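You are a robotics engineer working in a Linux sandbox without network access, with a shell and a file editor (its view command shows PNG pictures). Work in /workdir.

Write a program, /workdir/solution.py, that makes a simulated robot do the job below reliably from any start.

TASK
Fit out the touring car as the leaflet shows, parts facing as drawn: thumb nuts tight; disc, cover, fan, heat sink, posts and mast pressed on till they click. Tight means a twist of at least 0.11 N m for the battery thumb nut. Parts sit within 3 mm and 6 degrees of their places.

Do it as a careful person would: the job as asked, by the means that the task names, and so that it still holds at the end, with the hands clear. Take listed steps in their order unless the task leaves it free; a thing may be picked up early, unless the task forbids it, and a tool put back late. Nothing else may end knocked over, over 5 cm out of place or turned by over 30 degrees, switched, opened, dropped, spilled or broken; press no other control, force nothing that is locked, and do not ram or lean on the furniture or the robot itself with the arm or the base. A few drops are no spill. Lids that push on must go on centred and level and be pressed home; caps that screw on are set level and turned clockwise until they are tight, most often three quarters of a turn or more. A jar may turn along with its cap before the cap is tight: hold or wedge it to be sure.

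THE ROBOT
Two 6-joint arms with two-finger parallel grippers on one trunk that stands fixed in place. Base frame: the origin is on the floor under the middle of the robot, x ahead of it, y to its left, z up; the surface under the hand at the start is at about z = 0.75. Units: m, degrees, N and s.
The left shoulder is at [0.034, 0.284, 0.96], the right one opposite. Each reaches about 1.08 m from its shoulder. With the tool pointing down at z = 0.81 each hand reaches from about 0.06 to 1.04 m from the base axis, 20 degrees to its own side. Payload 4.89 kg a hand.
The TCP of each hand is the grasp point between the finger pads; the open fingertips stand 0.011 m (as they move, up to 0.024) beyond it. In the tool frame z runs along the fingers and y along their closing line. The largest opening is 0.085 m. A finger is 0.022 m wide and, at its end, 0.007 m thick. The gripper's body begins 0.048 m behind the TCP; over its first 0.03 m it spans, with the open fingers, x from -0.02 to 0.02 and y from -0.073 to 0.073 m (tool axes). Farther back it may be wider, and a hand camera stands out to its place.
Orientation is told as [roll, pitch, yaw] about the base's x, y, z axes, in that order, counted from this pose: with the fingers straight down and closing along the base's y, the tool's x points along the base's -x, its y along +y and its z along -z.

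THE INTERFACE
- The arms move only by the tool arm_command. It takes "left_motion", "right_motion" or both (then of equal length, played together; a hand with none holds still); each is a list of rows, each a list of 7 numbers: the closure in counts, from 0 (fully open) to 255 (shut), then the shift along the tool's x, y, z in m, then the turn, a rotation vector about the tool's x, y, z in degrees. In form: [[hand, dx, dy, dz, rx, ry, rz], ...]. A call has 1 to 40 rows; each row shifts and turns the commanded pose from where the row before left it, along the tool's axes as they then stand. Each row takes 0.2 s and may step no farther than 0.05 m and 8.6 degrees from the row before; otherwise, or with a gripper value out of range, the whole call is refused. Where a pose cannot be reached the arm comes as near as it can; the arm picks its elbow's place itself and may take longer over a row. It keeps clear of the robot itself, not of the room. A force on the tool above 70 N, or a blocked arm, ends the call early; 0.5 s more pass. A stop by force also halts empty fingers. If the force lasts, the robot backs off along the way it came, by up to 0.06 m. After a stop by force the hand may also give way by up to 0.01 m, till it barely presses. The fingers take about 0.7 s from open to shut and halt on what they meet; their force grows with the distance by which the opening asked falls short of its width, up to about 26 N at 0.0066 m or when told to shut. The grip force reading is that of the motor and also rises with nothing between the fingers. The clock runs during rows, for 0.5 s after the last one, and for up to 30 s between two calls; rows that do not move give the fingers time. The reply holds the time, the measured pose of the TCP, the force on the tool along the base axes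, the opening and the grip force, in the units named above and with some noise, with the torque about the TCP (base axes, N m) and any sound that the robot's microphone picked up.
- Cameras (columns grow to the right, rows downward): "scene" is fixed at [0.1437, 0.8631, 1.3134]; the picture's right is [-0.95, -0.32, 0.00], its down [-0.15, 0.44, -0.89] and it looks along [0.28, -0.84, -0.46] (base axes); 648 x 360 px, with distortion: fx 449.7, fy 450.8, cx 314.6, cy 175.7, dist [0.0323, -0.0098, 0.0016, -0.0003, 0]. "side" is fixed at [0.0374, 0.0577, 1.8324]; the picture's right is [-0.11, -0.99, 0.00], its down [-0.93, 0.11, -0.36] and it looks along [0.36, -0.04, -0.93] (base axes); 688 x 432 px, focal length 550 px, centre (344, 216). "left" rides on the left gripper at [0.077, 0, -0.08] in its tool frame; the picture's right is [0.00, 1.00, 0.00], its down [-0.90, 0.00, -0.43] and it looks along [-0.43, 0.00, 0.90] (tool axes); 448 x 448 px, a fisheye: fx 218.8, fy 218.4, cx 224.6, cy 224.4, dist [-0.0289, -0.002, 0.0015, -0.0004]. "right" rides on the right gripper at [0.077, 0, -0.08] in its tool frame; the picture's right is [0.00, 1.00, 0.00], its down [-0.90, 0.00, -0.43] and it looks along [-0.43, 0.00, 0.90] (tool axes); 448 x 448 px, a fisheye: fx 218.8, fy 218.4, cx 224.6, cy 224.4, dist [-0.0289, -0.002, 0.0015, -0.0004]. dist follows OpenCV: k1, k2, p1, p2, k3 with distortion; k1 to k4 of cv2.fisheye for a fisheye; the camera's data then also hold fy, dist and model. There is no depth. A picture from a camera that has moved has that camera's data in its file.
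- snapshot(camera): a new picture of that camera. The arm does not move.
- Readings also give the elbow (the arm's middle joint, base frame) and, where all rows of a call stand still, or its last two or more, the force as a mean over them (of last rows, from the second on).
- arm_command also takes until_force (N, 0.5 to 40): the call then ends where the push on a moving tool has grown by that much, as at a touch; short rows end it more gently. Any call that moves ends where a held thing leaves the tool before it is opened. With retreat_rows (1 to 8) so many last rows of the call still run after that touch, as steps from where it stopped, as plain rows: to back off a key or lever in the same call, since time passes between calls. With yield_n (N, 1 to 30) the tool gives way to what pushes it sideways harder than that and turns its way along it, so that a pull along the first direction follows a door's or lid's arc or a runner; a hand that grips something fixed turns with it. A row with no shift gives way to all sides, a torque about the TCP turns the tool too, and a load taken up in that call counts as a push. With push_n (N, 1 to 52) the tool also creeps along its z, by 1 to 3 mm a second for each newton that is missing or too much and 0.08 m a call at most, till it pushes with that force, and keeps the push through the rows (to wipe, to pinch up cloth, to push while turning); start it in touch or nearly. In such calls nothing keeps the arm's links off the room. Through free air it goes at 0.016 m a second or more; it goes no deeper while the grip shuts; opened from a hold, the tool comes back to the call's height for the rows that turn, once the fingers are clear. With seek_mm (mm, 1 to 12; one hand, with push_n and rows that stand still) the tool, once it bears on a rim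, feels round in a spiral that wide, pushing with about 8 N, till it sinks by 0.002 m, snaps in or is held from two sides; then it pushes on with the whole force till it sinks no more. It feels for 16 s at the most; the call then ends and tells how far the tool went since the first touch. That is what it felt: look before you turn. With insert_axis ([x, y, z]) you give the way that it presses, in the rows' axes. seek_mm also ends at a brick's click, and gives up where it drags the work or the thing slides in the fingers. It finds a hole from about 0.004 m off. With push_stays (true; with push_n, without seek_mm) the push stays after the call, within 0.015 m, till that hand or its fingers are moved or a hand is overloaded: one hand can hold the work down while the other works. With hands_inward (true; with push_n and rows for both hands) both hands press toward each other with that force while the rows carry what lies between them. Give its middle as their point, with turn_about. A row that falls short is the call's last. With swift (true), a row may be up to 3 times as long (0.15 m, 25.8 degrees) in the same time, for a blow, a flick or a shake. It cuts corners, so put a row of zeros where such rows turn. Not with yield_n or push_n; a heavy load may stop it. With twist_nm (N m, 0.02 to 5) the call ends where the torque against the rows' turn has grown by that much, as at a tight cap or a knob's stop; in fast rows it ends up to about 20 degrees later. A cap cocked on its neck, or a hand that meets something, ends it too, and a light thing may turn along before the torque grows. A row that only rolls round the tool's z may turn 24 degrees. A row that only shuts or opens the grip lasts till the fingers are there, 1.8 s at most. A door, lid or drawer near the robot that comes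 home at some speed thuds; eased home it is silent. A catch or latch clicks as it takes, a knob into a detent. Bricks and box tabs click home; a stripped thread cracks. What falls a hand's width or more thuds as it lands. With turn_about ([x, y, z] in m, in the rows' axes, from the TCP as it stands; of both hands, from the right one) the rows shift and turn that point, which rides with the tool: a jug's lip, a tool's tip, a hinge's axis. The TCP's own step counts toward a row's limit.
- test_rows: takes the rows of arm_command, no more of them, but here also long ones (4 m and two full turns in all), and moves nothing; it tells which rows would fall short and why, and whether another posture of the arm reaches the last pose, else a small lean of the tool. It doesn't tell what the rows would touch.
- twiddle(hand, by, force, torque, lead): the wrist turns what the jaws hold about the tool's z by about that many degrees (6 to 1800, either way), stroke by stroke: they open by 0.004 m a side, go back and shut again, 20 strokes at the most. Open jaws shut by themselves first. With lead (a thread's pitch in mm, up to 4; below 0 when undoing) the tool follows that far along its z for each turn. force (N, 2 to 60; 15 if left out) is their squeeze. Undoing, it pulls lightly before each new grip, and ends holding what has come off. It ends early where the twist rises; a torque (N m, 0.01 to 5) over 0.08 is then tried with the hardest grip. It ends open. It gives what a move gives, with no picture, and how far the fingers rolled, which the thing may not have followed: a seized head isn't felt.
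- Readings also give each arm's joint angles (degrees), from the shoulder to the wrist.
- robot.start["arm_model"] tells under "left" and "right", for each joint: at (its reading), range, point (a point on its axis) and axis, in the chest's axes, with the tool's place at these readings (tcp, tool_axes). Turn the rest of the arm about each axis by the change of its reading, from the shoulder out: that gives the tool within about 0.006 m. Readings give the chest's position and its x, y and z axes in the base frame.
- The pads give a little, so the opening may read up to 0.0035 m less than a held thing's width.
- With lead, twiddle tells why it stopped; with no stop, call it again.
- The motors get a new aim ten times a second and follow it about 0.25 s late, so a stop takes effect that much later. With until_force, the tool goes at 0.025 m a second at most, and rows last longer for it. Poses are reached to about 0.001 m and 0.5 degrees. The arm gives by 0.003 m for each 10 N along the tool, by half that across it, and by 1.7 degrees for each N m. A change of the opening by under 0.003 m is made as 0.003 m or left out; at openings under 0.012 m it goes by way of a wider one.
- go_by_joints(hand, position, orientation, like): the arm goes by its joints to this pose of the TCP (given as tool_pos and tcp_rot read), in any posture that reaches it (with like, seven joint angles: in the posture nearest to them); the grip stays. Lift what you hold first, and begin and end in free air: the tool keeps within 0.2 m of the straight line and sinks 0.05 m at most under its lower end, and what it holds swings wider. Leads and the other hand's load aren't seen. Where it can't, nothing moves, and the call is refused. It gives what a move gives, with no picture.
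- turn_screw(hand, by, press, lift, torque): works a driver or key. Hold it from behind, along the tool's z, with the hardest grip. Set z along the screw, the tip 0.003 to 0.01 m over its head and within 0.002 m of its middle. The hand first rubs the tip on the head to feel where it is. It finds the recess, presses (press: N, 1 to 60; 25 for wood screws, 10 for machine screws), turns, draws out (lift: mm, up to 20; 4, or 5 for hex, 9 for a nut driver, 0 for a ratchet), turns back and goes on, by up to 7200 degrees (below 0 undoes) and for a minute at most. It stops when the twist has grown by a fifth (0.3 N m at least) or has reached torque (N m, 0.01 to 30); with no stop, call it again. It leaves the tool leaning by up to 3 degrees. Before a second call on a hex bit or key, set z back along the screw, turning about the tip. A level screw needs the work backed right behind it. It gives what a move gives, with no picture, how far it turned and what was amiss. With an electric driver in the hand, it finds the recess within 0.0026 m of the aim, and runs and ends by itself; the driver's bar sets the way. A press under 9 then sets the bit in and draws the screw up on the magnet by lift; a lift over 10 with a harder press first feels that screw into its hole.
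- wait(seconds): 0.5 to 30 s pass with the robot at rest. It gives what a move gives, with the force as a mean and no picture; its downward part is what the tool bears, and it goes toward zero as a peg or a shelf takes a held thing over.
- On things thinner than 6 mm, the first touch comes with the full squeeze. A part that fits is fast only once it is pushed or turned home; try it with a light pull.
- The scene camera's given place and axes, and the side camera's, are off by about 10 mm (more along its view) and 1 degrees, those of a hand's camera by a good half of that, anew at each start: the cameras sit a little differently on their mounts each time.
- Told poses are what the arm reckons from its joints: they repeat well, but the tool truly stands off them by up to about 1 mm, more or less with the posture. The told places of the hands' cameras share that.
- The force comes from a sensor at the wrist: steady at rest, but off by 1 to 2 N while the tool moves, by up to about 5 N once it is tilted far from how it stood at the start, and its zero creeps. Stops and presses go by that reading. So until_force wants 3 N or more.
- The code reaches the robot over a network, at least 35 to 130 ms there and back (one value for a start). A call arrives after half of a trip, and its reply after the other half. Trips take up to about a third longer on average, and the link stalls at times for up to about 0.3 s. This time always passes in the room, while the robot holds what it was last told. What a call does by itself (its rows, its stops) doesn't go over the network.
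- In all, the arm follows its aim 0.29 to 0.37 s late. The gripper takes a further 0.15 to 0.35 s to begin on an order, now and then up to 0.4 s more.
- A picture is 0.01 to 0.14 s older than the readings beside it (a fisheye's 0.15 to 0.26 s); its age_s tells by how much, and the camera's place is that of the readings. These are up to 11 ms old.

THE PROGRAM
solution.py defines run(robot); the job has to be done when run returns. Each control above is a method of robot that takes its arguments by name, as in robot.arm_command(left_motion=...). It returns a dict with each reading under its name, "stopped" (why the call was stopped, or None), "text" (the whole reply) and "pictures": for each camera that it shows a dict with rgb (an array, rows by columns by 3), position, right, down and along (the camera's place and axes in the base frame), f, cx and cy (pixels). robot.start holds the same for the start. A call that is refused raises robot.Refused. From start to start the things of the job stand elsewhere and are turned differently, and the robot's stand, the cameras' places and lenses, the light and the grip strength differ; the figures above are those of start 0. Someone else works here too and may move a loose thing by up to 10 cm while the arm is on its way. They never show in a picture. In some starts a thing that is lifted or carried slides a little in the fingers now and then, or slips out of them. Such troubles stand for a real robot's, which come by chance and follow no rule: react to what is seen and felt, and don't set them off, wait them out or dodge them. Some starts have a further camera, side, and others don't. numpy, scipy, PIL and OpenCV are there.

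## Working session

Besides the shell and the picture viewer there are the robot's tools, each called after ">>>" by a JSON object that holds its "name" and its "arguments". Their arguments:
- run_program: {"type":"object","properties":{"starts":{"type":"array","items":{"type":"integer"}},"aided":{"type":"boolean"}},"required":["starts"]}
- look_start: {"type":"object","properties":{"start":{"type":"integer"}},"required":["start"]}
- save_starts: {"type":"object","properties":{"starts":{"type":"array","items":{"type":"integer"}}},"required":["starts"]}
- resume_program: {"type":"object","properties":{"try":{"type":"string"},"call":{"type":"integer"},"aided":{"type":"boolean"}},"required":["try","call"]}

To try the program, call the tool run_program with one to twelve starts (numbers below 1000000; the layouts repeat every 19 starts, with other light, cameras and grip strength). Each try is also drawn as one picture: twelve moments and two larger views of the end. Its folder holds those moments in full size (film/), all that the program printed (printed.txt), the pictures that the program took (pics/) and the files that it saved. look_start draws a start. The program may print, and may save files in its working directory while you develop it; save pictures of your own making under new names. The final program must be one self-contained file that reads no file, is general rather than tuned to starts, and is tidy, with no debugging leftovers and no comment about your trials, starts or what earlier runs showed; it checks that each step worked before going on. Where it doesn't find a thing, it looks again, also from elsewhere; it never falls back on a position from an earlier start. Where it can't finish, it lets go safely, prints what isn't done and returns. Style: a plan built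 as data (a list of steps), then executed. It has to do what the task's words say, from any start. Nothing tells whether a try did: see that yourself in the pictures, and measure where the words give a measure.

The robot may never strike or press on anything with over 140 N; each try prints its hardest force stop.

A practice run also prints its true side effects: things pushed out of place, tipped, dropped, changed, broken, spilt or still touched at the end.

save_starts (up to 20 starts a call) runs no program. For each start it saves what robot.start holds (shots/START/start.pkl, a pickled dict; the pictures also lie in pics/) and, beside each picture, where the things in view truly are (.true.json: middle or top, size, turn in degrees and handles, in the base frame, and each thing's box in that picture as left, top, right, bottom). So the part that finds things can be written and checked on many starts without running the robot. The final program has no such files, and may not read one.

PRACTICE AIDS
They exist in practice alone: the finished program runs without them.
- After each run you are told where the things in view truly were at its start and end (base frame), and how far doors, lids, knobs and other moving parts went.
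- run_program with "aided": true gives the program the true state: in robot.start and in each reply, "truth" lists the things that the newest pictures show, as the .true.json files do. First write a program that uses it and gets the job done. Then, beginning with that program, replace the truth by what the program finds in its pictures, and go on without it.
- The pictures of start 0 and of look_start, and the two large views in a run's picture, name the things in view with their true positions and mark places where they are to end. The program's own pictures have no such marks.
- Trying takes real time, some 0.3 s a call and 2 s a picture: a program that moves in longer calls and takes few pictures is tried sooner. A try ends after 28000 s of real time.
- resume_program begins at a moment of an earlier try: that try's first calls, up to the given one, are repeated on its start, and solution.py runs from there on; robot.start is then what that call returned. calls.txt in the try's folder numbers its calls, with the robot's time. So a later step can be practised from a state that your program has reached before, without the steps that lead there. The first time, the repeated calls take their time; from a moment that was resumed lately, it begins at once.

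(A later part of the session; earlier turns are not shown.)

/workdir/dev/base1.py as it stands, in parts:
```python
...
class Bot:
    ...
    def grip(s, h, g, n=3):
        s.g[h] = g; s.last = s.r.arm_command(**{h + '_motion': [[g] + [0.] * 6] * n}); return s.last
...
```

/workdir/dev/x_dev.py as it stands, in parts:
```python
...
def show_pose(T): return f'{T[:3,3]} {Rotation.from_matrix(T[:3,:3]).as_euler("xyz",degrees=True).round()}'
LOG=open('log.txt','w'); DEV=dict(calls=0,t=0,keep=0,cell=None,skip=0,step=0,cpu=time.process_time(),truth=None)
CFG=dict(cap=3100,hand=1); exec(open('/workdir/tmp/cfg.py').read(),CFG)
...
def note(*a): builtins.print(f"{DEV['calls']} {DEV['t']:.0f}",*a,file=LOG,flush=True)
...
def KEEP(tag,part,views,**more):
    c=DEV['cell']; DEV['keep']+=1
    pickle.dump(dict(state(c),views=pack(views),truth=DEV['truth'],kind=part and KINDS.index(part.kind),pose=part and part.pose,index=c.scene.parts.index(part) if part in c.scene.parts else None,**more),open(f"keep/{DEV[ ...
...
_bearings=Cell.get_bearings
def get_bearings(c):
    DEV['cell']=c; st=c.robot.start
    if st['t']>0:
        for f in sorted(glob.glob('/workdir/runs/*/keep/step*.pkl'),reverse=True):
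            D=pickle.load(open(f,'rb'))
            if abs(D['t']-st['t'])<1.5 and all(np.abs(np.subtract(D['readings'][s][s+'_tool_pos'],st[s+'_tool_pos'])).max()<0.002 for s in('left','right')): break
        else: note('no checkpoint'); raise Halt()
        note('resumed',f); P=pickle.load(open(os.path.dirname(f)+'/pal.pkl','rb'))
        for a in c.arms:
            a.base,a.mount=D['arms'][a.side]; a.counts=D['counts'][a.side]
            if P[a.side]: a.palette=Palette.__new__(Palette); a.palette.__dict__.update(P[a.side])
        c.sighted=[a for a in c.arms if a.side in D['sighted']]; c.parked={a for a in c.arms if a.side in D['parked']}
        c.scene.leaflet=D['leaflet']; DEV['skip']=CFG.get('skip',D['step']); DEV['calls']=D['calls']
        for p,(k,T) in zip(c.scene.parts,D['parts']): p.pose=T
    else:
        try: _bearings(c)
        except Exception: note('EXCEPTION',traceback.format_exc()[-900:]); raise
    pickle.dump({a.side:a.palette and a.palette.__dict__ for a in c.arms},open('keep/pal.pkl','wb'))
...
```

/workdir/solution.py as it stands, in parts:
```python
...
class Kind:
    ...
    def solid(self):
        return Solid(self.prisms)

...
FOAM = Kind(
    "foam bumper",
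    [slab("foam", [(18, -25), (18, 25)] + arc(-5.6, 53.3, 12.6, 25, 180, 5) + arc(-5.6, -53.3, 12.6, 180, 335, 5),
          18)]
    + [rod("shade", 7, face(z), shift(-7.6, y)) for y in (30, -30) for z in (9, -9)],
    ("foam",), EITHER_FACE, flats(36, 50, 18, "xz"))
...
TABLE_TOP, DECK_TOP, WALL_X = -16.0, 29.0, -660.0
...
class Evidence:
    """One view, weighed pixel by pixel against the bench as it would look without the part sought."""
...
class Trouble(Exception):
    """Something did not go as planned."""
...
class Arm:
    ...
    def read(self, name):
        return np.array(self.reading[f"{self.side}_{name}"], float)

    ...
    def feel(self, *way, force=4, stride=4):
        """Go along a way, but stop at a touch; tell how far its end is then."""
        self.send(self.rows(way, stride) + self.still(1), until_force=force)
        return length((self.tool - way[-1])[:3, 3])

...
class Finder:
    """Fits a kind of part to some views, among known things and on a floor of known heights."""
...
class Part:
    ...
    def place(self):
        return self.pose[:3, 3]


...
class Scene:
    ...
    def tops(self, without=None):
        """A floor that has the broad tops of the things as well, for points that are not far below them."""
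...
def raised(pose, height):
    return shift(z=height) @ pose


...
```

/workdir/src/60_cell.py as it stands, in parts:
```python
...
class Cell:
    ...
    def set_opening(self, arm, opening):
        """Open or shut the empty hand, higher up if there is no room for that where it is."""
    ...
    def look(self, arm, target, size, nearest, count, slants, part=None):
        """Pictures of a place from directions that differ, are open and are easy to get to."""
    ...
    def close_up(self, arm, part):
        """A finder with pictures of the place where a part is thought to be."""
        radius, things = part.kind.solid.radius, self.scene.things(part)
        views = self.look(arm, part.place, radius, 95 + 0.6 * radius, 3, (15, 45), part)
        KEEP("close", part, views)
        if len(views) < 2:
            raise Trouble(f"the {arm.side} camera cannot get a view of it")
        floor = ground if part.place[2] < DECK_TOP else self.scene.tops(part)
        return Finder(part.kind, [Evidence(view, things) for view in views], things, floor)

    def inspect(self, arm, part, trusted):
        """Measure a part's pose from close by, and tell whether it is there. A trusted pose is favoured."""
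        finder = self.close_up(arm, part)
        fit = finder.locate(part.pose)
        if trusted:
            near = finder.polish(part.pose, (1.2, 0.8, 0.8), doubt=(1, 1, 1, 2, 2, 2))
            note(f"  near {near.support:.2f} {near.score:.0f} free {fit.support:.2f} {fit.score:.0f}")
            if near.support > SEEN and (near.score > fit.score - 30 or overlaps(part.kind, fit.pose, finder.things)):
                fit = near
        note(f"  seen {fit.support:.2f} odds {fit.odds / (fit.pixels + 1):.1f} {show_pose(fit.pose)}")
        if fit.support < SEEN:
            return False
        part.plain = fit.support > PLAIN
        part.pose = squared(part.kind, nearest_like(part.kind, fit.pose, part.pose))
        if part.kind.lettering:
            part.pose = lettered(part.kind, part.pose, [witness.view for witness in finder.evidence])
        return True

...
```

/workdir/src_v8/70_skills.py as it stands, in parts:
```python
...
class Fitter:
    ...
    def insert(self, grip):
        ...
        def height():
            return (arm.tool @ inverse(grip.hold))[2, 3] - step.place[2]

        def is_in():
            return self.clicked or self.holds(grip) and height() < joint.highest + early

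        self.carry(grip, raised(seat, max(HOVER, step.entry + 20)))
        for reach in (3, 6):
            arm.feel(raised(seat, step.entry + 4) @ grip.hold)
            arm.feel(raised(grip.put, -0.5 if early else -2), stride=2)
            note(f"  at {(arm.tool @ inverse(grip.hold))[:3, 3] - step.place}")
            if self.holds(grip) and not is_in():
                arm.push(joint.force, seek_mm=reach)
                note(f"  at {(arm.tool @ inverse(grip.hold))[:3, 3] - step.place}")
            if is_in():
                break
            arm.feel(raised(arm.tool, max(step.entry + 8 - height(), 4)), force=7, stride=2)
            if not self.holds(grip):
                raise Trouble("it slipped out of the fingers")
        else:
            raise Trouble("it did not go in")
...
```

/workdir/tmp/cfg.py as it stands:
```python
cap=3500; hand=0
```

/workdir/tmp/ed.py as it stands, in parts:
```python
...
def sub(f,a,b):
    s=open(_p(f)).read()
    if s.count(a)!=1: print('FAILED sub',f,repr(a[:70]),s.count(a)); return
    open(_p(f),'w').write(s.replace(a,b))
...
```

```bash
cd /workdir && cat src/55_calibration.py && grep -n "def viewpoints" -A45 src/50_planning.py
```

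```text
# ---------------------------------------------------------------------------------------------
# Finding the bench, and how each camera sits on its hand
# ---------------------------------------------------------------------------------------------

BOARD_HEIGHT = 766.0


def rough_bench(views, step=6.0):
    """The bench's pose in the base frame: where a blue board on a wooden table fits the views best."""
    grid = plan_grid(np.arange(-500, 1700, step), np.arange(-1100, 1100, step), BOARD_HEIGHT)
    blueness = np.zeros(grid.shape[:2], np.float32)
    for view in views:
        pixels = view.project(grid)
        colours = view.sample(pixels)
        brightness = colours.mean(-1)
        tint = (colours[..., 2] - colours[..., 0]) / (3 * brightness + 60)
        seen = view.covers(pixels, 0.02) & (brightness > 0.5 * np.percentile(view.rgb, 75))
        blueness += seen * np.clip((tint + 0.05) / 0.08, -1, 1)
    reach, fits = np.arange(-600, 600, step), []
    for heading in np.arange(0, 360, 1.5):
        local = moved(turn(Z, -heading), plan_grid(reach, reach, 0))
        wood = within(local, ((-520, 420), (-230, TABLE[1][1]))) & ~within(local, MAT)
        board = within(local, BOARD) & ~within(local, ((-160, 200), (-110, 95)))
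        pattern = (1.0 * board - (wood & ~within(local, BOARD))).astype(np.float32)
        _, score, _, (j, i) = cv2.minMaxLoc(cv2.matchTemplate(blueness, pattern, cv2.TM_CCORR))
        fits.append((score, heading, i, j))
    _, heading, i, j = max(fits)
    return placed(turn(Z, heading), grid[i, j] + (600, 600, 0))


def calibrate(arm, views, solids, spreads):
    """Fit an arm's view of the bench and its camera's mount; tell what share of the edges agree."""
    stiffness = np.diag(1 / np.square([5, 5, 10, 0.8, 0.8, 0.8, 40, 40, 3, 0.02, 0.02, 5]))
    for spread_px in spreads:
        contours, jacobians, reach = [], [], 2 * spread_px + 1
        for view, solid in product(views, solids):
            contour = Contour(view, solid, SAME, [view.hand, (WHEELS, SAME)], reach)
            contours.append(contour)
            jacobians.append(np.c_[-twist_jacobian(contour, view.camera), twist_jacobian(contour, SAME)])
        for view in views[:6] if spread_px < 2 else []:
            contour = Contour(view, finger_pads(view.opening), view.tool, (), reach)
            contours.append(contour)
            jacobians.append(np.pad(-twist_jacobian(contour, view.camera), ((0, 0), (0, 6))))
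        bench = inverse(arm.base)
        level = placed(turn(Z, signed_angle(X, bench[:3, 0], Z)), (*bench[:2, 3], BOARD_HEIGHT))
        pull = stiffness @ np.r_[twist_between(arm.mount, CAMERA_MOUNT), twist_between(bench, level)]
        change, _ = solve_steps(contours, jacobians, stiffness, pull, spread_px * np.array([1, 0.8, 0.7, 0.7]))
        arm.mount, arm.base = twisted(arm.mount, change[:6]), inverse(twisted(bench, change[6:]))
    found, total = np.sum([contour.support() for contour in contours], 0)
    return found / total


def calibrate_roughly(arm, views):
    """Calibrate from several offsets, since the table's edge runs close beside the board's, and keep the best."""
    fits, base = [], arm.base
    for offset in (0 * X, X, -X, Y, -Y, 2 * Y):
        arm.base, arm.mount = shift(*9 * offset) @ base, CAMERA_MOUNT
        calibrate(arm, views, [BOARD_TOP], (9, 6, 3))
        fits.append((calibrate(arm, views, [BOARD_TOP, BAY_TOPS], (1.5, 1.0)), arm.base, arm.mount))
    _, arm.base, arm.mount = max(fits, key=lambda fit: fit[0])


def calibrate_finely(arm, views):
    """Calibrate from several offsets, since edges that are a bay's wall apart look alike, and keep the best."""
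    best = 0, arm.base, arm.mount
    for offset in (0 * X, X, -X, Y, -Y, X, -X):
        arm.base, arm.mount = shift(*BAY_WALL * offset) @ best[1], best[2]
        agreement = calibrate(arm, views, [BOARD_TOP, BAY_TOPS], (1.5, 1.0, 0.8))
        if agreement > best[0]:
            best = agreement, arm.base, arm.mount
    agreement, arm.base, arm.mount = best
    return agreement


def find_leaflet(views):
    """The pose of the leaflet on its stand behind the board: a white sheet on a darker table."""
    def border(inset):
        corners = np.array([(-211, 200), (-211, 0), (211, 0), (211, 200)]) + inset * np.array(
            [(1, 0), (1, 1), (-1, 1), (-1, 0)])
        flat = np.vstack([np.linspace(a, b, 14) for a, b in zip(corners, corners[1:])])
        return moved(LEAFLET.prisms[0].frame, np.c_[flat, 0 * flat[:, 0]])

    headings = np.array([turn(Z, heading) for heading in range(-36, 37, 3)])
    places = plan_grid(range(-240, 240, 12), range(-330, -110, 10), TABLE_TOP + 3).reshape(-1, 3)
    scores = np.zeros((len(headings), len(places)))
    for view in views:
        paleness = view.rgb.min(2).astype(np.float32)
        paleness = cv2.blur(np.minimum(paleness / np.percentile(paleness, 95), 1), (5, 5))
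        for heading, row in zip(headings, scores):
            inner, outer = (view.project(places[:, None] + moved(heading, border(inset))) for inset in (12, -12))
            row += ((view.sample(inner, paleness) - view.sample(outer, paleness)) * view.covers(outer, 0.03)).sum(1)
    best_heading, best_place = np.unravel_index(scores.argmax(), scores.shape)
    return refine(LEAFLET, placed(headings[best_heading], places[best_place]), views,
                  lambda view: [view.hand, (CAR, SAME)], (5, 3, 1.5), (20, 20, 0.3, 0.1, 0.1, 5))


235:    def viewpoints(self, target, size, nearest, slants, part):
236-        """Hand poses that show a place of some size, or a part there, from no nearer than a distance."""
237-        cloud = self.scene.cloud(target, levels=[(0, 130, 5.0), (130, 430, 10.0)])
238-        screens = self.scene.things(part)
239-        blocks, beside = hand_blocks(WIDE_OPEN, WIDE_OPEN), self.other_links()
240-        sight, found = turn(Y, -18)[:3, 2], []
241-        spots = target + size * np.array([0 * X, X / 2, -X / 2, Y / 2, -Y / 2])
242-        for spin, slant in product(range(0, 360, 30), slants):
243-            facing = turn(Z, spin) @ HAND_DOWN @ turn(Y, 18 - slant)
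244-            for distance in nearest + np.array([0, 18, 40, 70, 110, 170]):
245-                tool = placed(facing, target - facing[:3, :3] @ (distance * sight + CAMERA_MOUNT[:3, 3]))
246-                angles = self.joints(tool, beside) if headroom(tool, cloud, blocks, 9) > 3 else None
247-                if angles is not None:
248-                    eye = (tool @ CAMERA_MOUNT)[:3, 3]
249-                    found.append(Viewpoint(tool, angles, eye, 1 - hidden(eye, spots, screens).mean()))
250-                    break
251-        return found
252-
253-
254-@dataclass(eq=False)
255-class Viewpoint:
256-    tool: np.ndarray
257-    angles: np.ndarray
258-    eye: np.ndarray
259-    in_sight: float
260-
261-
```

```bash
cd /workdir && cp -r src src_v9a && PYTHONPATH=tmp python3 - <<'E'
from ed import *
sub('60_cell.py','''        """A finder with pictures of the place where a part is thought to be."""
        radius, things = part.kind.solid.radius, self.scene.things(part)
        views = self.look(arm, part.place, radius, 95 + 0.6 * radius, 3, (15, 45), part)
        KEEP("close", part, views)
        if len(views) < 2:
            raise Trouble(f"the {arm.side} camera cannot get a view of it")
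        floor = ground if part.place[2] < DECK_TOP else self.scene.tops(part)
        return Finder(part.kind, [Evidence(view, things) for view in views], things, floor)
''','''        """A finder with pictures of the place where a part is thought to be, or None if that is out of sight."""
        radius, things = part.kind.solid.radius, self.scene.things(part)
        floor = ground if part.place[2] < DECK_TOP else self.scene.tops(part)
        for looker in sorted(self.sighted, key=lambda other: other is not arm):
            views = self.look(looker, part.place, radius, 95 + 0.6 * radius, 3, (15, 45), part)
            KEEP("close", part, views)
            if len(views) > 1:
                return Finder(part.kind, [Evidence(view, things) for view in views], things, floor)
        return None
''')
sub('60_cell.py','''        finder = self.close_up(arm, part)
        fit =''','''        finder = self.close_up(arm, part)
        if finder is None:
            return False
        fit =''')
sub('70_skills.py','''            arm.feel(raised(seat, step.entry + 4) @ grip.hold)
            arm.feel(raised(grip.put''','''            arm.feel(raised(seat, step.entry + 4) @ grip.hold)
            if step.kind is FOAM:
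                arm.set_opening(grip.width - 4)
                note(f"  eased {arm.opening:.1f} {arm.read('finger_force')}")
            arm.feel(raised(grip.put''')
E
echo "cap=1200; hand=0; skip=8; last=8" > tmp/cfg.py
sed -i "s/skip=0,step=0/skip=0,step=0/" dev/x_dev.py
python3 - <<'E'
s=open('/workdir/dev/x_dev.py').read()
s=s.replace("        try: _bearings(c)\n","        DEV['skip']=CFG.get('skip',0)\n        try: _bearings(c)\n")
open('/workdir/dev/x_dev.py','w').write(s)
E
grep -n "close_up" src/*.py; python3 build.py dev/x_dev.py && python3 -c "import ast;ast.parse(open('solution.py').read())"
```

```text
src/60_cell.py:109:    def close_up(self, arm, part):
src/60_cell.py:122:        finder = self.close_up(arm, part)
```

>>> {"name": "run_program", "arguments": {"starts": [1016,193,201,1014,198,195,1009,1023,190,1010,1013,1015], "aided": true}}

```text
start 1016: the program ran to its end; ended at 425 s after 249 calls; force stops 0; side effects: none; picture: runs/028_start1016/film.png
truly, at the start (base frame, m): car servo middle [0.695, 0.319, 0.77], turned 43.0 degrees; car receiver middle [0.692, 0.136, 0.758], turned -65.0 degrees; car speed controller middle [0.68, 0.223, 0.766], turned -105.0 degrees; car motor middle [0.467, -0.227, 0.784], turned -180.0 degrees; race battery middle [0.354, -0.297, 0.778], turned 125.0 degrees; battery strap middle [0.38, -0.143, 0.772], turned -111.0 degrees; foam bumper middle [0.322, 0.228, 0.768], turned -178.0 degrees; bumper plate middle [0.399, -0.007, 0.772], turned -154.0 degrees; lap transponder middle [0.297, -0.151, 0.756], turned 75.0 degrees; servo disc middle [0.317, 0.323, 0.754], turned 162.0 degrees; receiver cover middle [0.483, 0.365, 0.772], turned -116.0 degrees; cooling fan middle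 [0.434, 0.171, 0.771], turned 1.0 degrees; motor heat sink middle [0.676, -0.337, 0.758], turned 47.0 degrees; battery thumb nut middle [0.467, -0.18, 0.771], turned 103.0 degrees; battery thumb nut middle [0.68, -0.12, 0.755], turned 90.0 degrees; body shell post middle [0.42, 0.29, 0.789], turned -90.0 degrees
truly, at the end (base frame, m): car servo middle [0.695, 0.319, 0.77], turned 43.0 degrees; car receiver middle [0.692, 0.136, 0.758], turned -65.0 degrees; car speed controller middle [0.68, 0.223, 0.766], turned -105.0 degrees; car motor middle [0.467, -0.227, 0.784], turned -180.0 degrees; race battery middle [0.354, -0.297, 0.778], turned 125.0 degrees; battery strap middle [0.38, -0.143, 0.772], turned -111.0 degrees; foam bumper middle [0.543, 0.246, 0.775], turned 90.0 degrees; bumper plate middle [0.399, -0.007, 0.772], turned -154.0 degrees; lap transponder middle [0.297, -0.151, 0.756], turned 75.0 degrees; servo disc middle [0.317, 0.323, 0.754], turned 162.0 degrees; receiver cover middle [0.483, 0.365, 0.772], turned -116.0 degrees; cooling fan middle [0.434, 0.171, 0.771], turned 1.0 degrees; motor heat sink middle [0.676, -0.337, 0.758], turned 47.0 degrees; battery thumb nut middle [0.467, -0.18, 0.771], turned 103.0 degrees; battery thumb nut middle [0.68, -0.12, 0.755], turned 90.0 degrees; body shell post middle [0.42, 0.29, 0.789], turned -90.0 degrees

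start 193: the program ran to its end; ended at 412 s after 219 calls; force stops 0; side effects: none; picture: runs/028_start193/film.png
truly, at the start (base frame, m): car servo middle [0.842, 0.066, 0.77], turned 94.0 degrees; car receiver middle [0.449, -0.005, 0.758], turned -124.0 degrees; car speed controller middle [0.775, 0.181, 0.776], turned -27.0 degrees; car motor middle [0.457, -0.241, 0.768], turned -162.0 degrees; race battery middle [0.799, -0.356, 0.778], turned 10.0 degrees; battery strap middle [0.556, -0.191, 0.772], turned 93.0 degrees; foam bumper middle [0.479, 0.207, 0.769], turned -179.0 degrees; bumper plate middle [0.482, 0.052, 0.769], turned -108.0 degrees; lap transponder middle [0.667, -0.437, 0.758], turned -10.0 degrees; servo disc middle [0.746, 0.261, 0.77], turned 92.0 degrees; receiver cover middle [0.833, 0.152, 0.756], turned -29.0 degrees; cooling fan middle [0.826, 0.254, 0.755], turned 168.0 degrees; motor heat sink middle [0.509, -0.358, 0.774], turned -75.0 degrees; battery thumb nut middle [0.599, -0.236, 0.771], turned -73.0 degrees; battery thumb nut middle [0.477, -0.312, 0.755], turned -161.0 degrees; body shell post middle [0.554, 0.292, 0.773], turned 10.0 degrees
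truly, at the end (base frame, m): car servo middle [0.842, 0.066, 0.77], turned 94.0 degrees; car receiver middle [0.449, -0.005, 0.758], turned -124.0 degrees; car speed controller middle [0.775, 0.181, 0.776], turned -27.0 degrees; car motor middle [0.457, -0.241, 0.768], turned -162.0 degrees; race battery middle [0.799, -0.356, 0.778], turned 10.0 degrees; battery strap middle [0.556, -0.191, 0.772], turned 93.0 degrees; foam bumper middle [0.692, 0.198, 0.775], turned 92.0 degrees; bumper plate middle [0.482, 0.052, 0.769], turned -108.0 degrees; lap transponder middle [0.667, -0.437, 0.758], turned -10.0 degrees; servo disc middle [0.746, 0.261, 0.77], turned 92.0 degrees; receiver cover middle [0.833, 0.152, 0.756], turned -29.0 degrees; cooling fan middle [0.826, 0.254, 0.755], turned 168.0 degrees; motor heat sink middle [0.509, -0.358, 0.774], turned -75.0 degrees; battery thumb nut middle [0.599, -0.236, 0.771], turned -73.0 degrees; battery thumb nut middle [0.477, -0.312, 0.755], turned -161.0 degrees; body shell post middle [0.554, 0.292, 0.773], turned 10.0 degrees

start 201: the program ran to its end; ended at 433 s after 248 calls; force stops 0; side effects: none; picture: runs/028_start201/film.png
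truly, at the start (base frame, m): car servo middle [0.671, 0.2, 0.77], turned 78.0 degrees; car receiver middle [0.321, 0.363, 0.758], turned -20.0 degrees; car speed controller middle [0.662, 0.128, 0.769], turned -91.0 degrees; car motor middle [0.635, -0.36, 0.768], turned 55.0 degrees; race battery middle [0.489, -0.276, 0.778], turned -91.0 degrees; battery strap middle [0.359, -0.199, 0.772], turned -87.0 degrees; foam bumper middle [0.381, 0.24, 0.775], turned 88.0 degrees; bumper plate middle [0.429, 0.082, 0.772], turned -56.0 degrees; lap transponder middle [0.399, -0.297, 0.772], turned -4.0 degrees; servo disc middle [0.424, 0.153, 0.77], turned 55.0 degrees; receiver cover middle [0.661, 0.307, 0.767], turned 69.0 degrees; cooling fan middle [0.688, 0.385, 0.755], turned 137.0 degrees; motor heat sink middle [0.324, -0.077, 0.766], turned 37.0 degrees; battery thumb nut middle [0.468, -0.127, 0.771], turned -115.0 degrees; battery thumb nut middle [0.31, 0.011, 0.755], turned -88.0 degrees; body shell post middle [0.457, 0.313, 0.773], turned 18.0 degrees
truly, at the end (base frame, m): car servo middle [0.671, 0.2, 0.77], turned 78.0 degrees; car receiver middle [0.321, 0.363, 0.758], turned -20.0 degrees; car speed controller middle [0.662, 0.128, 0.769], turned -90.0 degrees; car motor middle [0.635, -0.36, 0.768], turned 55.0 degrees; race battery middle [0.489, -0.276, 0.778], turned -91.0 degrees; battery strap middle [0.359, -0.199, 0.772], turned -87.0 degrees; foam bumper middle [0.542, 0.294, 0.775], turned 92.0 degrees; bumper plate middle [0.429, 0.082, 0.772], turned -56.0 degrees; lap transponder middle [0.399, -0.297, 0.772], turned -4.0 degrees; servo disc middle [0.424, 0.153, 0.77], turned 55.0 degrees; receiver cover middle [0.661, 0.307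, 0.767], turned 69.0 degrees; cooling fan middle [0.688, 0.385, 0.755], turned 137.0 degrees; motor heat sink middle [0.324, -0.077, 0.766], turned 37.0 degrees; battery thumb nut middle [0.468, -0.127, 0.771], turned -115.0 degrees; battery thumb nut middle [0.31, 0.011, 0.755], turned -88.0 degrees; body shell post middle [0.457, 0.313, 0.773], turned 18.0 degrees

start 1014: the program ran to its end; ended at 495 s after 278 calls; force stops 0; side effects: none; picture: runs/028_start1014/film.png
truly, at the start (base frame, m): car servo middle [0.829, 0.224, 0.77], turned 127.0 degrees; car receiver middle [0.646, 0.277, 0.774], turned 6.0 degrees; car speed controller middle [0.596, -0.101, 0.776], turned -107.0 degrees; car motor middle [0.733, -0.24, 0.784], turned 84.0 degrees; race battery middle [0.498, -0.386, 0.778], turned -113.0 degrees; battery strap middle [0.66, -0.399, 0.772], turned -114.0 degrees; foam bumper middle [0.462, 0.085, 0.759], turned -10.0 degrees; bumper plate middle [0.533, -0.01, 0.772], turned 0.0 degrees; lap transponder middle [0.799, -0.442, 0.762], turned -167.0 degrees; servo disc middle [0.814, 0.12, 0.754], turned 39.0 degrees; receiver cover middle [0.822, 0.304, 0.764], turned -27.0 degrees; cooling fan middle [0.736, 0.242, 0.771], turned -97.0 degrees; motor heat sink middle [0.859, -0.311, 0.758], turned 117.0 degrees; battery thumb nut middle [0.598, -0.263, 0.771], turned -176.0 degrees; battery thumb nut middle [0.522, -0.301, 0.771], turned 35.0 degrees; body shell post middle [0.595, 0.203, 0.773], turned -104.0 degrees
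truly, at the end (base frame, m): car servo middle [0.829, 0.224, 0.77], turned 127.0 degrees; car receiver middle [0.646, 0.277, 0.774], turned 6.0 degrees; car speed controller middle [0.596, -0.101, 0.776], turned -107.0 degrees; car motor middle [0.733, -0.24, 0.784], turned 84.0 degrees; race battery middle [0.498, -0.386, 0.778], turned -113.0 degrees; battery strap middle [0.66, -0.399, 0.772], turned -114.0 degrees; foam bumper middle [0.693, 0.193, 0.775], turned 90.0 degrees; bumper plate middle [0.533, -0.01, 0.772], turned 0.0 degrees; lap transponder middle [0.799, -0.442, 0.762], turned -167.0 degrees; servo disc middle [0.814, 0.12, 0.754], turned 39.0 degrees; receiver cover middle [0.822, 0.304, 0.764], turned -27.0 degrees; cooling fan middle [0.738, 0.245, 0.771], turned -98.0 degrees; motor heat sink middle [0.859, -0.311, 0.758], turned 117.0 degrees; battery thumb nut middle [0.598, -0.263, 0.771], turned -176.0 degrees; battery thumb nut middle [0.522, -0.301, 0.771], turned 35.0 degrees; body shell post middle [0.595, 0.203, 0.773], turned -104.0 degrees

start 198: the program ran to its end; ended at 393 s after 221 calls; force stops 1, the hardest at 70 N; side effects: none; picture: runs/028_start198/film.png
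truly, at the start (base frame, m): car servo middle [0.759, 0.195, 0.77], turned 103.0 degrees; car receiver middle [0.667, 0.262, 0.774], turned -10.0 degrees; car speed controller middle [0.451, -0.066, 0.776], turned -162.0 degrees; car motor middle [0.676, -0.279, 0.784], turned 108.0 degrees; race battery middle [0.476, -0.518, 0.762], turned 161.0 degrees; battery strap middle [0.556, -0.296, 0.772], turned 116.0 degrees; foam bumper middle [0.476, 0.055, 0.775], turned -96.0 degrees; bumper plate middle [0.367, 0.072, 0.756], turned -6.0 degrees; lap transponder middle [0.477, -0.376, 0.772], turned 148.0 degrees; servo disc middle [0.714, 0.19, 0.754], turned 34.0 degrees; receiver cover middle [0.721, 0.06, 0.764], turned -58.0 degrees; cooling fan middle [0.372, 0.233, 0.755], turned 19.0 degrees; motor heat sink middle [0.398, -0.256, 0.774], turned 94.0 degrees; battery thumb nut middle [0.483, -0.224, 0.771], turned -65.0 degrees; battery thumb nut middle [0.726, -0.459, 0.755], turned -89.0 degrees; body shell post middle [0.451, 0.178, 0.773], turned -85.0 degrees
truly, at the end (base frame, m): car servo middle [0.759, 0.195, 0.77], turned 103.0 degrees; car receiver middle [0.667, 0.262, 0.774], turned -10.0 degrees; car speed controller middle [0.451, -0.066, 0.776], turned -162.0 degrees; car motor middle [0.676, -0.279, 0.784], turned 108.0 degrees; race battery middle [0.476, -0.518, 0.762], turned 161.0 degrees; battery strap middle [0.556, -0.296, 0.772], turned 116.0 degrees; foam bumper middle [0.592, 0.145, 0.775], turned 91.0 degrees; bumper plate middle [0.367, 0.072, 0.756], turned -6.0 degrees; lap transponder middle [0.477, -0.376, 0.772], turned 148.0 degrees; servo disc middle [0.714, 0.19, 0.754], turned 34.0 degrees; receiver cover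 middle [0.721, 0.06, 0.764], turned -58.0 degrees; cooling fan middle [0.372, 0.233, 0.755], turned 19.0 degrees; motor heat sink middle [0.398, -0.256, 0.774], turned 94.0 degrees; battery thumb nut middle [0.483, -0.224, 0.771], turned -65.0 degrees; battery thumb nut middle [0.726, -0.459, 0.755], turned -89.0 degrees; body shell post middle [0.451, 0.178, 0.773], turned -85.0 degrees

start 195: the program ran to its end; ended at 411 s after 240 calls; force stops 0; side effects: none; picture: runs/028_start195/film.png
truly, at the start (base frame, m): car servo middle [0.448, 0.28, 0.76], turned -128.0 degrees; car receiver middle [0.626, 0.186, 0.774], turned -26.0 degrees; car speed controller middle [0.591, -0.028, 0.776], turned 148.0 degrees; car motor middle [0.833, -0.315, 0.774], turned -89.0 degrees; race battery middle [0.678, -0.413, 0.778], turned 4.0 degrees; battery strap middle [0.503, -0.182, 0.772], turned -4.0 degrees; foam bumper middle [0.498, 0.125, 0.775], turned -23.0 degrees; bumper plate middle [0.467, 0.014, 0.766], turned -65.0 degrees; lap transponder middle [0.469, -0.311, 0.756], turned 116.0 degrees; servo disc middle [0.839, 0.244, 0.754], turned 44.0 degrees; receiver cover middle [0.744, 0.277, 0.772], turned -172.0 degrees; cooling fan middle [0.633, 0.272, 0.771], turned 21.0 degrees; motor heat sink middle [0.793, -0.235, 0.774], turned -84.0 degrees; battery thumb nut middle [0.635, -0.29, 0.771], turned -135.0 degrees; battery thumb nut middle [0.481, -0.379, 0.755], turned 98.0 degrees; body shell post middle [0.57, 0.24, 0.789], turned -90.0 degrees
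truly, at the end (base frame, m): car servo middle [0.448, 0.28, 0.76], turned -128.0 degrees; car receiver middle [0.626, 0.186, 0.774], turned -26.0 degrees; car speed controller middle [0.591, -0.028, 0.776], turned 148.0 degrees; car motor middle [0.833, -0.315, 0.774], turned -89.0 degrees; race battery middle [0.678, -0.413, 0.778], turned 4.0 degrees; battery strap middle [0.503, -0.182, 0.772], turned -4.0 degrees; foam bumper middle [0.693, 0.167, 0.804], turned -90.0 degrees; bumper plate middle [0.467, 0.014, 0.766], turned -65.0 degrees; lap transponder middle [0.469, -0.311, 0.756], turned 116.0 degrees; servo disc middle [0.839, 0.244, 0.754], turned 44.0 degrees; receiver cover middle [0.744, 0.277, 0.772], turned -172.0 degrees; cooling fan middle [0.633, 0.272, 0.771], turned 21.0 degrees; motor heat sink middle [0.793, -0.235, 0.774], turned -84.0 degrees; battery thumb nut middle [0.635, -0.29, 0.771], turned -135.0 degrees; battery thumb nut middle [0.481, -0.379, 0.755], turned 98.0 degrees; body shell post middle [0.57, 0.24, 0.789], turned -90.0 degrees

start 1009: the program ran to its end; ended at 418 s after 240 calls; force stops 0; side effects: none; picture: runs/028_start1009/film.png
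truly, at the start (base frame, m): car servo middle [0.586, 0.272, 0.786], turned 155.0 degrees; car receiver middle [0.582, 0.344, 0.774], turned -139.0 degrees; car speed controller middle [0.802, 0.313, 0.76], turned -15.0 degrees; car motor middle [0.811, -0.204, 0.768], turned 63.0 degrees; race battery middle [0.606, -0.315, 0.778], turned -91.0 degrees; battery strap middle [0.467, -0.154, 0.772], turned -89.0 degrees; foam bumper middle [0.453, 0.18, 0.775], turned -154.0 degrees; bumper plate middle [0.471, -0.013, 0.772], turned -17.0 degrees; lap transponder middle [0.503, -0.297, 0.772], turned 31.0 degrees; servo disc middle [0.749, 0.358, 0.77], turned 178.0 degrees; receiver cover middle [0.732, 0.284, 0.772], turned 110.0 degrees; cooling fan middle [0.541, 0.217, 0.771], turned -102.0 degrees; motor heat sink middle [0.749, -0.174, 0.774], turned 93.0 degrees; battery thumb nut middle [0.516, -0.178, 0.771], turned -15.0 degrees; battery thumb nut middle [0.422, -0.167, 0.755], turned 173.0 degrees; body shell post middle [0.533, 0.313, 0.773], turned -82.0 degrees
truly, at the end (base frame, m): car servo middle [0.586, 0.272, 0.786], turned 155.0 degrees; car receiver middle [0.582, 0.344, 0.774], turned -139.0 degrees; car speed controller middle [0.802, 0.313, 0.76], turned -15.0 degrees; car motor middle [0.811, -0.204, 0.768], turned 63.0 degrees; race battery middle [0.606, -0.315, 0.778], turned -91.0 degrees; battery strap middle [0.467, -0.154, 0.772], turned -89.0 degrees; foam bumper middle [0.642, 0.243, 0.775], turned 101.0 degrees; bumper plate middle [0.471, -0.013, 0.772], turned -17.0 degrees; lap transponder middle [0.503, -0.297, 0.772], turned 31.0 degrees; servo disc middle [0.749, 0.358, 0.77], turned 178.0 degrees; receiver cover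 middle [0.732, 0.284, 0.772], turned 110.0 degrees; cooling fan middle [0.541, 0.217, 0.771], turned -102.0 degrees; motor heat sink middle [0.749, -0.174, 0.774], turned 93.0 degrees; battery thumb nut middle [0.516, -0.178, 0.771], turned -15.0 degrees; battery thumb nut middle [0.422, -0.167, 0.755], turned 173.0 degrees; body shell post middle [0.533, 0.313, 0.773], turned -82.0 degrees

start 1023: the program ran to its end; ended at 358 s after 217 calls; force stops 0; side effects: none; picture: runs/028_start1023/film.png
truly, at the start (base frame, m): car servo middle [0.737, 0.4, 0.786], turned -139.0 degrees; car receiver middle [0.769, 0.292, 0.758], turned -160.0 degrees; car speed controller middle [0.407, 0.079, 0.766], turned -107.0 degrees; car motor middle [0.805, -0.224, 0.768], turned -1.0 degrees; race battery middle [0.6, -0.373, 0.771], turned 113.0 degrees; battery strap middle [0.486, -0.071, 0.772], turned 56.0 degrees; foam bumper middle [0.513, 0.21, 0.775], turned -56.0 degrees; bumper plate middle [0.763, -0.043, 0.756], turned 179.0 degrees; lap transponder middle [0.662, -0.129, 0.772], turned 14.0 degrees; servo disc middle [0.796, 0.355, 0.754], turned -7.0 degrees; receiver cover middle [0.722, 0.238, 0.772], turned 177.0 degrees; cooling fan middle [0.73, 0.125, 0.771], turned 170.0 degrees; motor heat sink middle [0.468, -0.24, 0.774], turned 89.0 degrees; battery thumb nut middle [0.582, -0.09, 0.771], turned 1.0 degrees; battery thumb nut middle [0.716, -0.362, 0.755], turned -31.0 degrees; body shell post middle [0.522, 0.359, 0.774], turned 66.0 degrees
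truly, at the end (base frame, m): car servo middle [0.737, 0.4, 0.786], turned -139.0 degrees; car receiver middle [0.769, 0.292, 0.758], turned -160.0 degrees; car speed controller middle [0.407, 0.079, 0.766], turned -107.0 degrees; car motor middle [0.805, -0.224, 0.768], turned -1.0 degrees; race battery middle [0.6, -0.373, 0.771], turned 113.0 degrees; battery strap middle [0.486, -0.071, 0.772], turned 56.0 degrees; foam bumper middle [0.643, 0.267, 0.804], turned -90.0 degrees; bumper plate middle [0.763, -0.043, 0.756], turned 179.0 degrees; lap transponder middle [0.662, -0.129, 0.772], turned 14.0 degrees; servo disc middle [0.796, 0.355, 0.754], turned -7.0 degrees; receiver cover middle [0.722, 0.238, 0.772], turned 177.0 degrees; cooling fan middle [0.73, 0.125, 0.771], turned 170.0 degrees; motor heat sink middle [0.468, -0.24, 0.774], turned 89.0 degrees; battery thumb nut middle [0.582, -0.09, 0.771], turned 1.0 degrees; battery thumb nut middle [0.716, -0.362, 0.755], turned -31.0 degrees; body shell post middle [0.524, 0.358, 0.773], turned -6.0 degrees

start 190: the program ran to its end; ended at 973 s after 667 calls; force stops 0; side effects: none; picture: runs/028_start190/film.png
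truly, at the start (base frame, m): car servo middle [0.689, 0.243, 0.77], turned -32.0 degrees; car receiver middle [0.327, 0.227, 0.767], turned -120.0 degrees; car speed controller middle [0.476, 0.236, 0.776], turned 165.0 degrees; car motor middle [0.356, -0.334, 0.784], turned 85.0 degrees; race battery middle [0.307, -0.175, 0.77], turned 81.0 degrees; battery strap middle [0.383, -0.1, 0.772], turned -90.0 degrees; foam bumper middle [0.644, 0.063, 0.775], turned 176.0 degrees; bumper plate middle [0.37, 0.078, 0.772], turned 65.0 degrees; lap transponder middle [0.386, -0.204, 0.772], turned 82.0 degrees; servo disc middle [0.495, 0.366, 0.77], turned -45.0 degrees; receiver cover middle [0.64, 0.322, 0.772], turned 32.0 degrees; cooling fan middle [0.634, 0.21, 0.771], turned 129.0 degrees; motor heat sink middle [0.68, -0.313, 0.758], turned 4.0 degrees; battery thumb nut middle [0.428, -0.17, 0.771], turned -119.0 degrees; battery thumb nut middle [0.558, -0.216, 0.771], turned -80.0 degrees; body shell post middle [0.449, 0.379, 0.773], turned -12.0 degrees
truly, at the end (base frame, m): car servo middle [0.689, 0.243, 0.77], turned -32.0 degrees; car receiver middle [0.327, 0.227, 0.767], turned -118.0 degrees; car speed controller middle [0.476, 0.235, 0.776], turned 164.0 degrees; car motor middle [0.356, -0.334, 0.784], turned 85.0 degrees; race battery middle [0.307, -0.175, 0.77], turned 81.0 degrees; battery strap middle [0.383, -0.1, 0.772], turned -90.0 degrees; foam bumper middle [0.54, 0.31, 0.775], turned -92.0 degrees; bumper plate middle [0.37, 0.078, 0.772], turned 65.0 degrees; lap transponder middle [0.386, -0.204, 0.772], turned 82.0 degrees; servo disc middle [0.495, 0.366, 0.77], turned -45.0 degrees; receiver cover middle [0.64, 0.322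, 0.772], turned 32.0 degrees; cooling fan middle [0.634, 0.21, 0.771], turned 129.0 degrees; motor heat sink middle [0.68, -0.313, 0.758], turned 4.0 degrees; battery thumb nut middle [0.428, -0.17, 0.771], turned -119.0 degrees; battery thumb nut middle [0.558, -0.216, 0.771], turned -80.0 degrees; body shell post middle [0.449, 0.379, 0.773], turned -12.0 degrees

start 1010: the program ran to its end; ended at 401 s after 220 calls; force stops 0; side effects: none; picture: runs/028_start1010/film.png
truly, at the start (base frame, m): car servo middle [0.842, 0.066, 0.77], turned 94.0 degrees; car receiver middle [0.449, -0.005, 0.758], turned -124.0 degrees; car speed controller middle [0.775, 0.181, 0.776], turned -27.0 degrees; car motor middle [0.457, -0.241, 0.768], turned -162.0 degrees; race battery middle [0.799, -0.356, 0.778], turned 10.0 degrees; battery strap middle [0.556, -0.191, 0.772], turned 94.0 degrees; foam bumper middle [0.479, 0.207, 0.769], turned -179.0 degrees; bumper plate middle [0.482, 0.052, 0.769], turned -108.0 degrees; lap transponder middle [0.667, -0.437, 0.758], turned -10.0 degrees; servo disc middle [0.746, 0.261, 0.77], turned 92.0 degrees; receiver cover middle [0.833, 0.152, 0.756], turned -29.0 degrees; cooling fan middle [0.826, 0.254, 0.755], turned 168.0 degrees; motor heat sink middle [0.509, -0.358, 0.774], turned -75.0 degrees; battery thumb nut middle [0.599, -0.236, 0.771], turned -73.0 degrees; battery thumb nut middle [0.477, -0.312, 0.755], turned -161.0 degrees; body shell post middle [0.554, 0.292, 0.773], turned 10.0 degrees
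truly, at the end (base frame, m): car servo middle [0.842, 0.066, 0.77], turned 94.0 degrees; car receiver middle [0.449, -0.005, 0.758], turned -124.0 degrees; car speed controller middle [0.775, 0.181, 0.776], turned -27.0 degrees; car motor middle [0.457, -0.241, 0.768], turned -162.0 degrees; race battery middle [0.799, -0.356, 0.778], turned 10.0 degrees; battery strap middle [0.556, -0.191, 0.772], turned 94.0 degrees; foam bumper middle [0.694, 0.194, 0.775], turned 90.0 degrees; bumper plate middle [0.482, 0.052, 0.769], turned -108.0 degrees; lap transponder middle [0.667, -0.437, 0.758], turned -10.0 degrees; servo disc middle [0.746, 0.261, 0.77], turned 92.0 degrees; receiver cover middle [0.833, 0.152, 0.756], turned -29.0 degrees; cooling fan middle [0.826, 0.254, 0.755], turned 168.0 degrees; motor heat sink middle [0.509, -0.358, 0.774], turned -75.0 degrees; battery thumb nut middle [0.599, -0.236, 0.771], turned -73.0 degrees; battery thumb nut middle [0.477, -0.312, 0.755], turned -161.0 degrees; body shell post middle [0.554, 0.292, 0.773], turned 10.0 degrees

start 1013: the program ran to its end; ended at 400 s after 220 calls; force stops 0; side effects: none; picture: runs/028_start1013/film.png
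truly, at the start (base frame, m): car servo middle [0.557, 0.372, 0.786], turned -61.0 degrees; car receiver middle [0.373, 0.171, 0.758], turned -175.0 degrees; car speed controller middle [0.712, 0.27, 0.771], turned -54.0 degrees; car motor middle [0.354, -0.012, 0.768], turned -7.0 degrees; race battery middle [0.551, -0.364, 0.772], turned -101.0 degrees; battery strap middle [0.66, -0.129, 0.772], turned -157.0 degrees; foam bumper middle [0.425, 0.225, 0.775], turned 0.0 degrees; bumper plate middle [0.422, 0.086, 0.772], turned -45.0 degrees; lap transponder middle [0.488, -0.36, 0.756], turned 151.0 degrees; servo disc middle [0.738, 0.417, 0.754], turned -20.0 degrees; receiver cover middle [0.729, 0.354, 0.756], turned -159.0 degrees; cooling fan middle [0.525, 0.42, 0.771], turned -90.0 degrees; motor heat sink middle [0.715, -0.213, 0.766], turned 171.0 degrees; battery thumb nut middle [0.505, -0.107, 0.771], turned -164.0 degrees; battery thumb nut middle [0.632, -0.313, 0.771], turned 96.0 degrees; body shell post middle [0.455, 0.347, 0.773], turned 121.0 degrees
truly, at the end (base frame, m): car servo middle [0.557, 0.372, 0.786], turned -61.0 degrees; car receiver middle [0.373, 0.171, 0.758], turned -175.0 degrees; car speed controller middle [0.712, 0.27, 0.771], turned -54.0 degrees; car motor middle [0.354, -0.012, 0.768], turned -7.0 degrees; race battery middle [0.551, -0.364, 0.772], turned -101.0 degrees; battery strap middle [0.66, -0.129, 0.772], turned -157.0 degrees; foam bumper middle [0.592, 0.298, 0.775], turned 93.0 degrees; bumper plate middle [0.422, 0.086, 0.772], turned -45.0 degrees; lap transponder middle [0.488, -0.36, 0.756], turned 151.0 degrees; servo disc middle [0.738, 0.417, 0.754], turned -20.0 degrees; receiver cover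 middle [0.729, 0.354, 0.756], turned -159.0 degrees; cooling fan middle [0.525, 0.42, 0.771], turned -90.0 degrees; motor heat sink middle [0.715, -0.213, 0.766], turned 171.0 degrees; battery thumb nut middle [0.505, -0.107, 0.771], turned -164.0 degrees; battery thumb nut middle [0.632, -0.313, 0.771], turned 96.0 degrees; body shell post middle [0.455, 0.347, 0.773], turned 121.0 degrees

start 1015: the program ran to its end; ended at 570 s after 325 calls; force stops 0; side effects: none; picture: runs/028_start1015/film.png
truly, at the start (base frame, m): car servo middle [0.759, 0.195, 0.77], turned 103.0 degrees; car receiver middle [0.667, 0.262, 0.774], turned -10.0 degrees; car speed controller middle [0.451, -0.066, 0.776], turned -162.0 degrees; car motor middle [0.676, -0.279, 0.784], turned 108.0 degrees; race battery middle [0.476, -0.518, 0.762], turned 161.0 degrees; battery strap middle [0.556, -0.296, 0.772], turned 116.0 degrees; foam bumper middle [0.476, 0.055, 0.775], turned -96.0 degrees; bumper plate middle [0.367, 0.072, 0.756], turned -6.0 degrees; lap transponder middle [0.477, -0.376, 0.772], turned 148.0 degrees; servo disc middle [0.714, 0.19, 0.754], turned 34.0 degrees; receiver cover middle [0.721, 0.06, 0.764], turned -58.0 degrees; cooling fan middle [0.372, 0.233, 0.755], turned 19.0 degrees; motor heat sink middle [0.398, -0.256, 0.774], turned 94.0 degrees; battery thumb nut middle [0.483, -0.224, 0.771], turned -65.0 degrees; battery thumb nut middle [0.726, -0.459, 0.755], turned -89.0 degrees; body shell post middle [0.451, 0.178, 0.773], turned -85.0 degrees
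truly, at the end (base frame, m): car servo middle [0.759, 0.195, 0.77], turned 103.0 degrees; car receiver middle [0.667, 0.262, 0.774], turned -10.0 degrees; car speed controller middle [0.451, -0.066, 0.776], turned -162.0 degrees; car motor middle [0.676, -0.279, 0.784], turned 108.0 degrees; race battery middle [0.476, -0.518, 0.762], turned 161.0 degrees; battery strap middle [0.556, -0.296, 0.772], turned 116.0 degrees; foam bumper middle [0.594, 0.149, 0.775], turned 89.0 degrees; bumper plate middle [0.367, 0.072, 0.756], turned -6.0 degrees; lap transponder middle [0.477, -0.376, 0.772], turned 148.0 degrees; servo disc middle [0.714, 0.19, 0.754], turned 34.0 degrees; receiver cover middle [0.722, 0.06, 0.764], turned -58.0 degrees; cooling fan middle [0.372, 0.233, 0.755], turned 19.0 degrees; motor heat sink middle [0.398, -0.256, 0.774], turned 94.0 degrees; battery thumb nut middle [0.483, -0.224, 0.771], turned -65.0 degrees; battery thumb nut middle [0.726, -0.459, 0.755], turned -89.0 degrees; body shell post middle [0.451, 0.178, 0.773], turned -85.0 degrees
```

```bash
cd /workdir; for s in 1016 193 198 195 190; do echo == $s; grep -v "^.* >" runs/028_start$s/log.txt | tail -22 | cut -c1-200; done
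```

```text
== 1016
198 300   misfit 28.9 -28.7 179.3 
198 300   TROUBLE the left hand has no room to grip it 
210 328   near 0.73 2333 free 0.73 2333
210 328   seen 0.73 odds 1.7 [220.8   0.4   9.3] [ -0.  -1. 180.]
210 328   misfit 29.2 -28.7 179.2 
210 328   TROUBLE the right hand has no room to grip it 
222 356   near 0.63 1740 free 0.63 1737
222 356   seen 0.63 odds 1.8 [220.2  -0.3   9.3] [ -0.  -1. 180.]
222 356   misfit 28.6 -28.7 178.6 
222 356   TROUBLE the left hand has no room to grip it 
234 385   near 0.67 2257 free 0.67 2256
234 385   seen 0.67 odds 1.7 [220.9   0.1   8.2] [ -0.  -0. 180.]
234 385   misfit 29.3 -29.8 179.7 
234 385   TROUBLE the right hand has no room to grip it 
246 413   near 0.65 1661 free 0.67 1709
246 413   seen 0.67 odds 1.7 [220.5  -0.4   8.8] [ -0.  -0. 180.]
246 413   misfit 28.9 -29.2 179.7 
246 413   TROUBLE the left hand has no room to grip it 
249 425   GAVE UP
249 425 transponder
249 425 halted
249 425 end cpu 84 ['334904', '224880']
== 193
168 278   misfit 31.8 -28.7 178.4 
168 278   TROUBLE the left hand has no room to grip it 
180 309   near 0.71 1789 free 0.71 1789
180 309   seen 0.71 odds 1.5 [223.3   1.1   9.2] [  -0.   -1. -178.]
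180 309   misfit 31.7 -28.8 178.3 
180 309   TROUBLE the right hand has no room to grip it 
192 338   near 0.68 1754 free 0.68 1754
192 338   seen 0.68 odds 1.2 [223.5   0.3   9.4] [  -0.   -0. -178.]
192 338   misfit 31.9 -28.6 178.4 
192 338   TROUBLE the left hand has no room to grip it 
204 368   near 0.68 1769 free 0.69 1773
204 368   seen 0.68 odds 1.5 [223.3   1.2   9.5] [  -0.   -1. -178.]
204 368   misfit 31.7 -28.5 178.3 
204 368   TROUBLE the right hand has no room to grip it 
216 397   near 0.68 1831 free 0.68 1833
216 397   seen 0.68 odds 1.3 [223.3   0.2   9.5] [  -0.   -0. -178.]
216 397   misfit 31.7 -28.5 178.5 
216 397   TROUBLE the left hand has no room to grip it 
219 412   GAVE UP
219 412 transponder
219 412 halted
219 412 end cpu 85 ['334416', '221804']
== 198
170 268   misfit 28.3 -28.2 178.9 
170 268   TROUBLE the left hand has no room to grip it 
182 296   near 0.67 2106 free 0.67 2114
182 296   seen 0.67 odds 1.4 [219.7   1.    9.4] [  -0.   -0. -179.]
182 296   misfit 28.2 -28.6 178.8 
182 296   TROUBLE the right hand has no room to grip it 
194 325   near 0.66 1374 free 0.66 1371
194 325   seen 0.66 odds 1.0 [220.    0.4   9.8] [  -0.   -1. -179.]
194 325   misfit 28.4 -28.2 179.0 
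194 325   TROUBLE the left hand has no room to grip it 
206 352   near 0.67 2147 free 0.67 2153
206 352   seen 0.67 odds 1.4 [219.6   1.    9.6] [  -0.   -0. -179.]
206 352   misfit 28.0 -28.4 179.1 
206 352   TROUBLE the right hand has no room to grip it 
218 380   near 0.64 1345 free 0.64 1347
218 380   seen 0.64 odds 1.0 [219.7   0.8  10. ] [   0.   -1. -179.]
218 380   misfit 28.1 -28.0 178.8 
218 380   TROUBLE the left hand has no room to grip it 
221 393   GAVE UP
221 393 transponder
221 393 halted
221 393 end cpu 79 ['333896', '214788']
== 195
169 277   seen 0.66 odds 1.2 [225.6   1.5   9.1] [ -0.  -0. 173.]
169 277   misfit 34.0 -28.9 172.8 
169 277   TROUBLE the left hand has no room to grip it 
181 310   near 0.68 1223 free 0.68 1222
181 310   seen 0.68 odds 1.4 [225.6   2.    9. ] [ -0.  -0. 173.]
181 310   misfit 34.0 -29.0 172.8 
187 310   grip right seats=False c8.9 45/45 w36+21/10 to [-230.   114.     9.4] [-0.  0. -0.]
193 330   took: left 1.1 width 26.0/36.0 2.7
194 331   out [ 8.  -8.  47.9]
198 348   down: left 0.6
210 364   seen 0.70 odds 0.9 [-232.8  117.7    9. ] [-0. -0. 12.]
210 364   misfit 440.4 -29.0 11.5 
216 364   grip right seats=True c2.3 0/0 w36+10/10 to [191.6   0.   48. ] [0. 0. 0.]
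222 376   took: left 0.8 width 24.0/36.0 0.3
227 389   eased 32.4 0.9
228 392   at [ 0.  -0.1  9.9]
240 411   near 0.52 561 free 0.52 562
240 411   seen 0.52 odds 0.6 [191.6   0.4  37.8] [ 0. -0.  0.]
240 411   misfit 0.4 -0.2 0.5 
240 411 transponder
240 411 halted
240 411 end cpu 77 ['334044', '235780']
== 190
571 843   misfit 81.6 -28.5 6.5 
577 843   grip left seats=True c3.7 0/0 w36+7/10 to [191.6   0.   43. ] [0. 0. 0.]
583 856   took: left 2.3 width 0.0/36.0 2.0
585 861   TROUBLE the fingers did not close on it 
598 882   seen 0.61 odds 0.7 [280.5  -2.7   8.9] [ 0.  0. -6.]
598 882   misfit 89.0 -29.1 6.5 
604 882   grip left seats=True c6.3 0/0 w36+7/10 to [191.6   0.   43. ] [0. 0. 0.]
610 894   took: left 1.8 width 24.1/36.0 4.1
611 895   out [-4.1  3.8 47.9]
616 905   eased 32.6 0.0
617 909   at [-0.   0.6  3.2]
629 925   near 0.00 -454 free 0.14 -72
629 925   seen 0.14 odds 0.2 [238.9  15.5  51.1] [  19.  -40. -154.]
650 947   seen 0.63 odds 1.0 [270.8   2.3   9.2] [ 0. -1. -2.]
650 947   misfit 79.2 -28.8 2.2 
656 947   grip left seats=True c6.5 1/0 w36+10/10 to [191.6   0.   43. ] [0. 0. 0.]
662 962   took: left 2.0 width 0.0/36.0 3.0
664 966   TROUBLE the fingers did not close on it 
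667 973   GAVE UP
667 973 transponder
667 973 halted
667 973 end cpu 92 ['334332', '197392']
```

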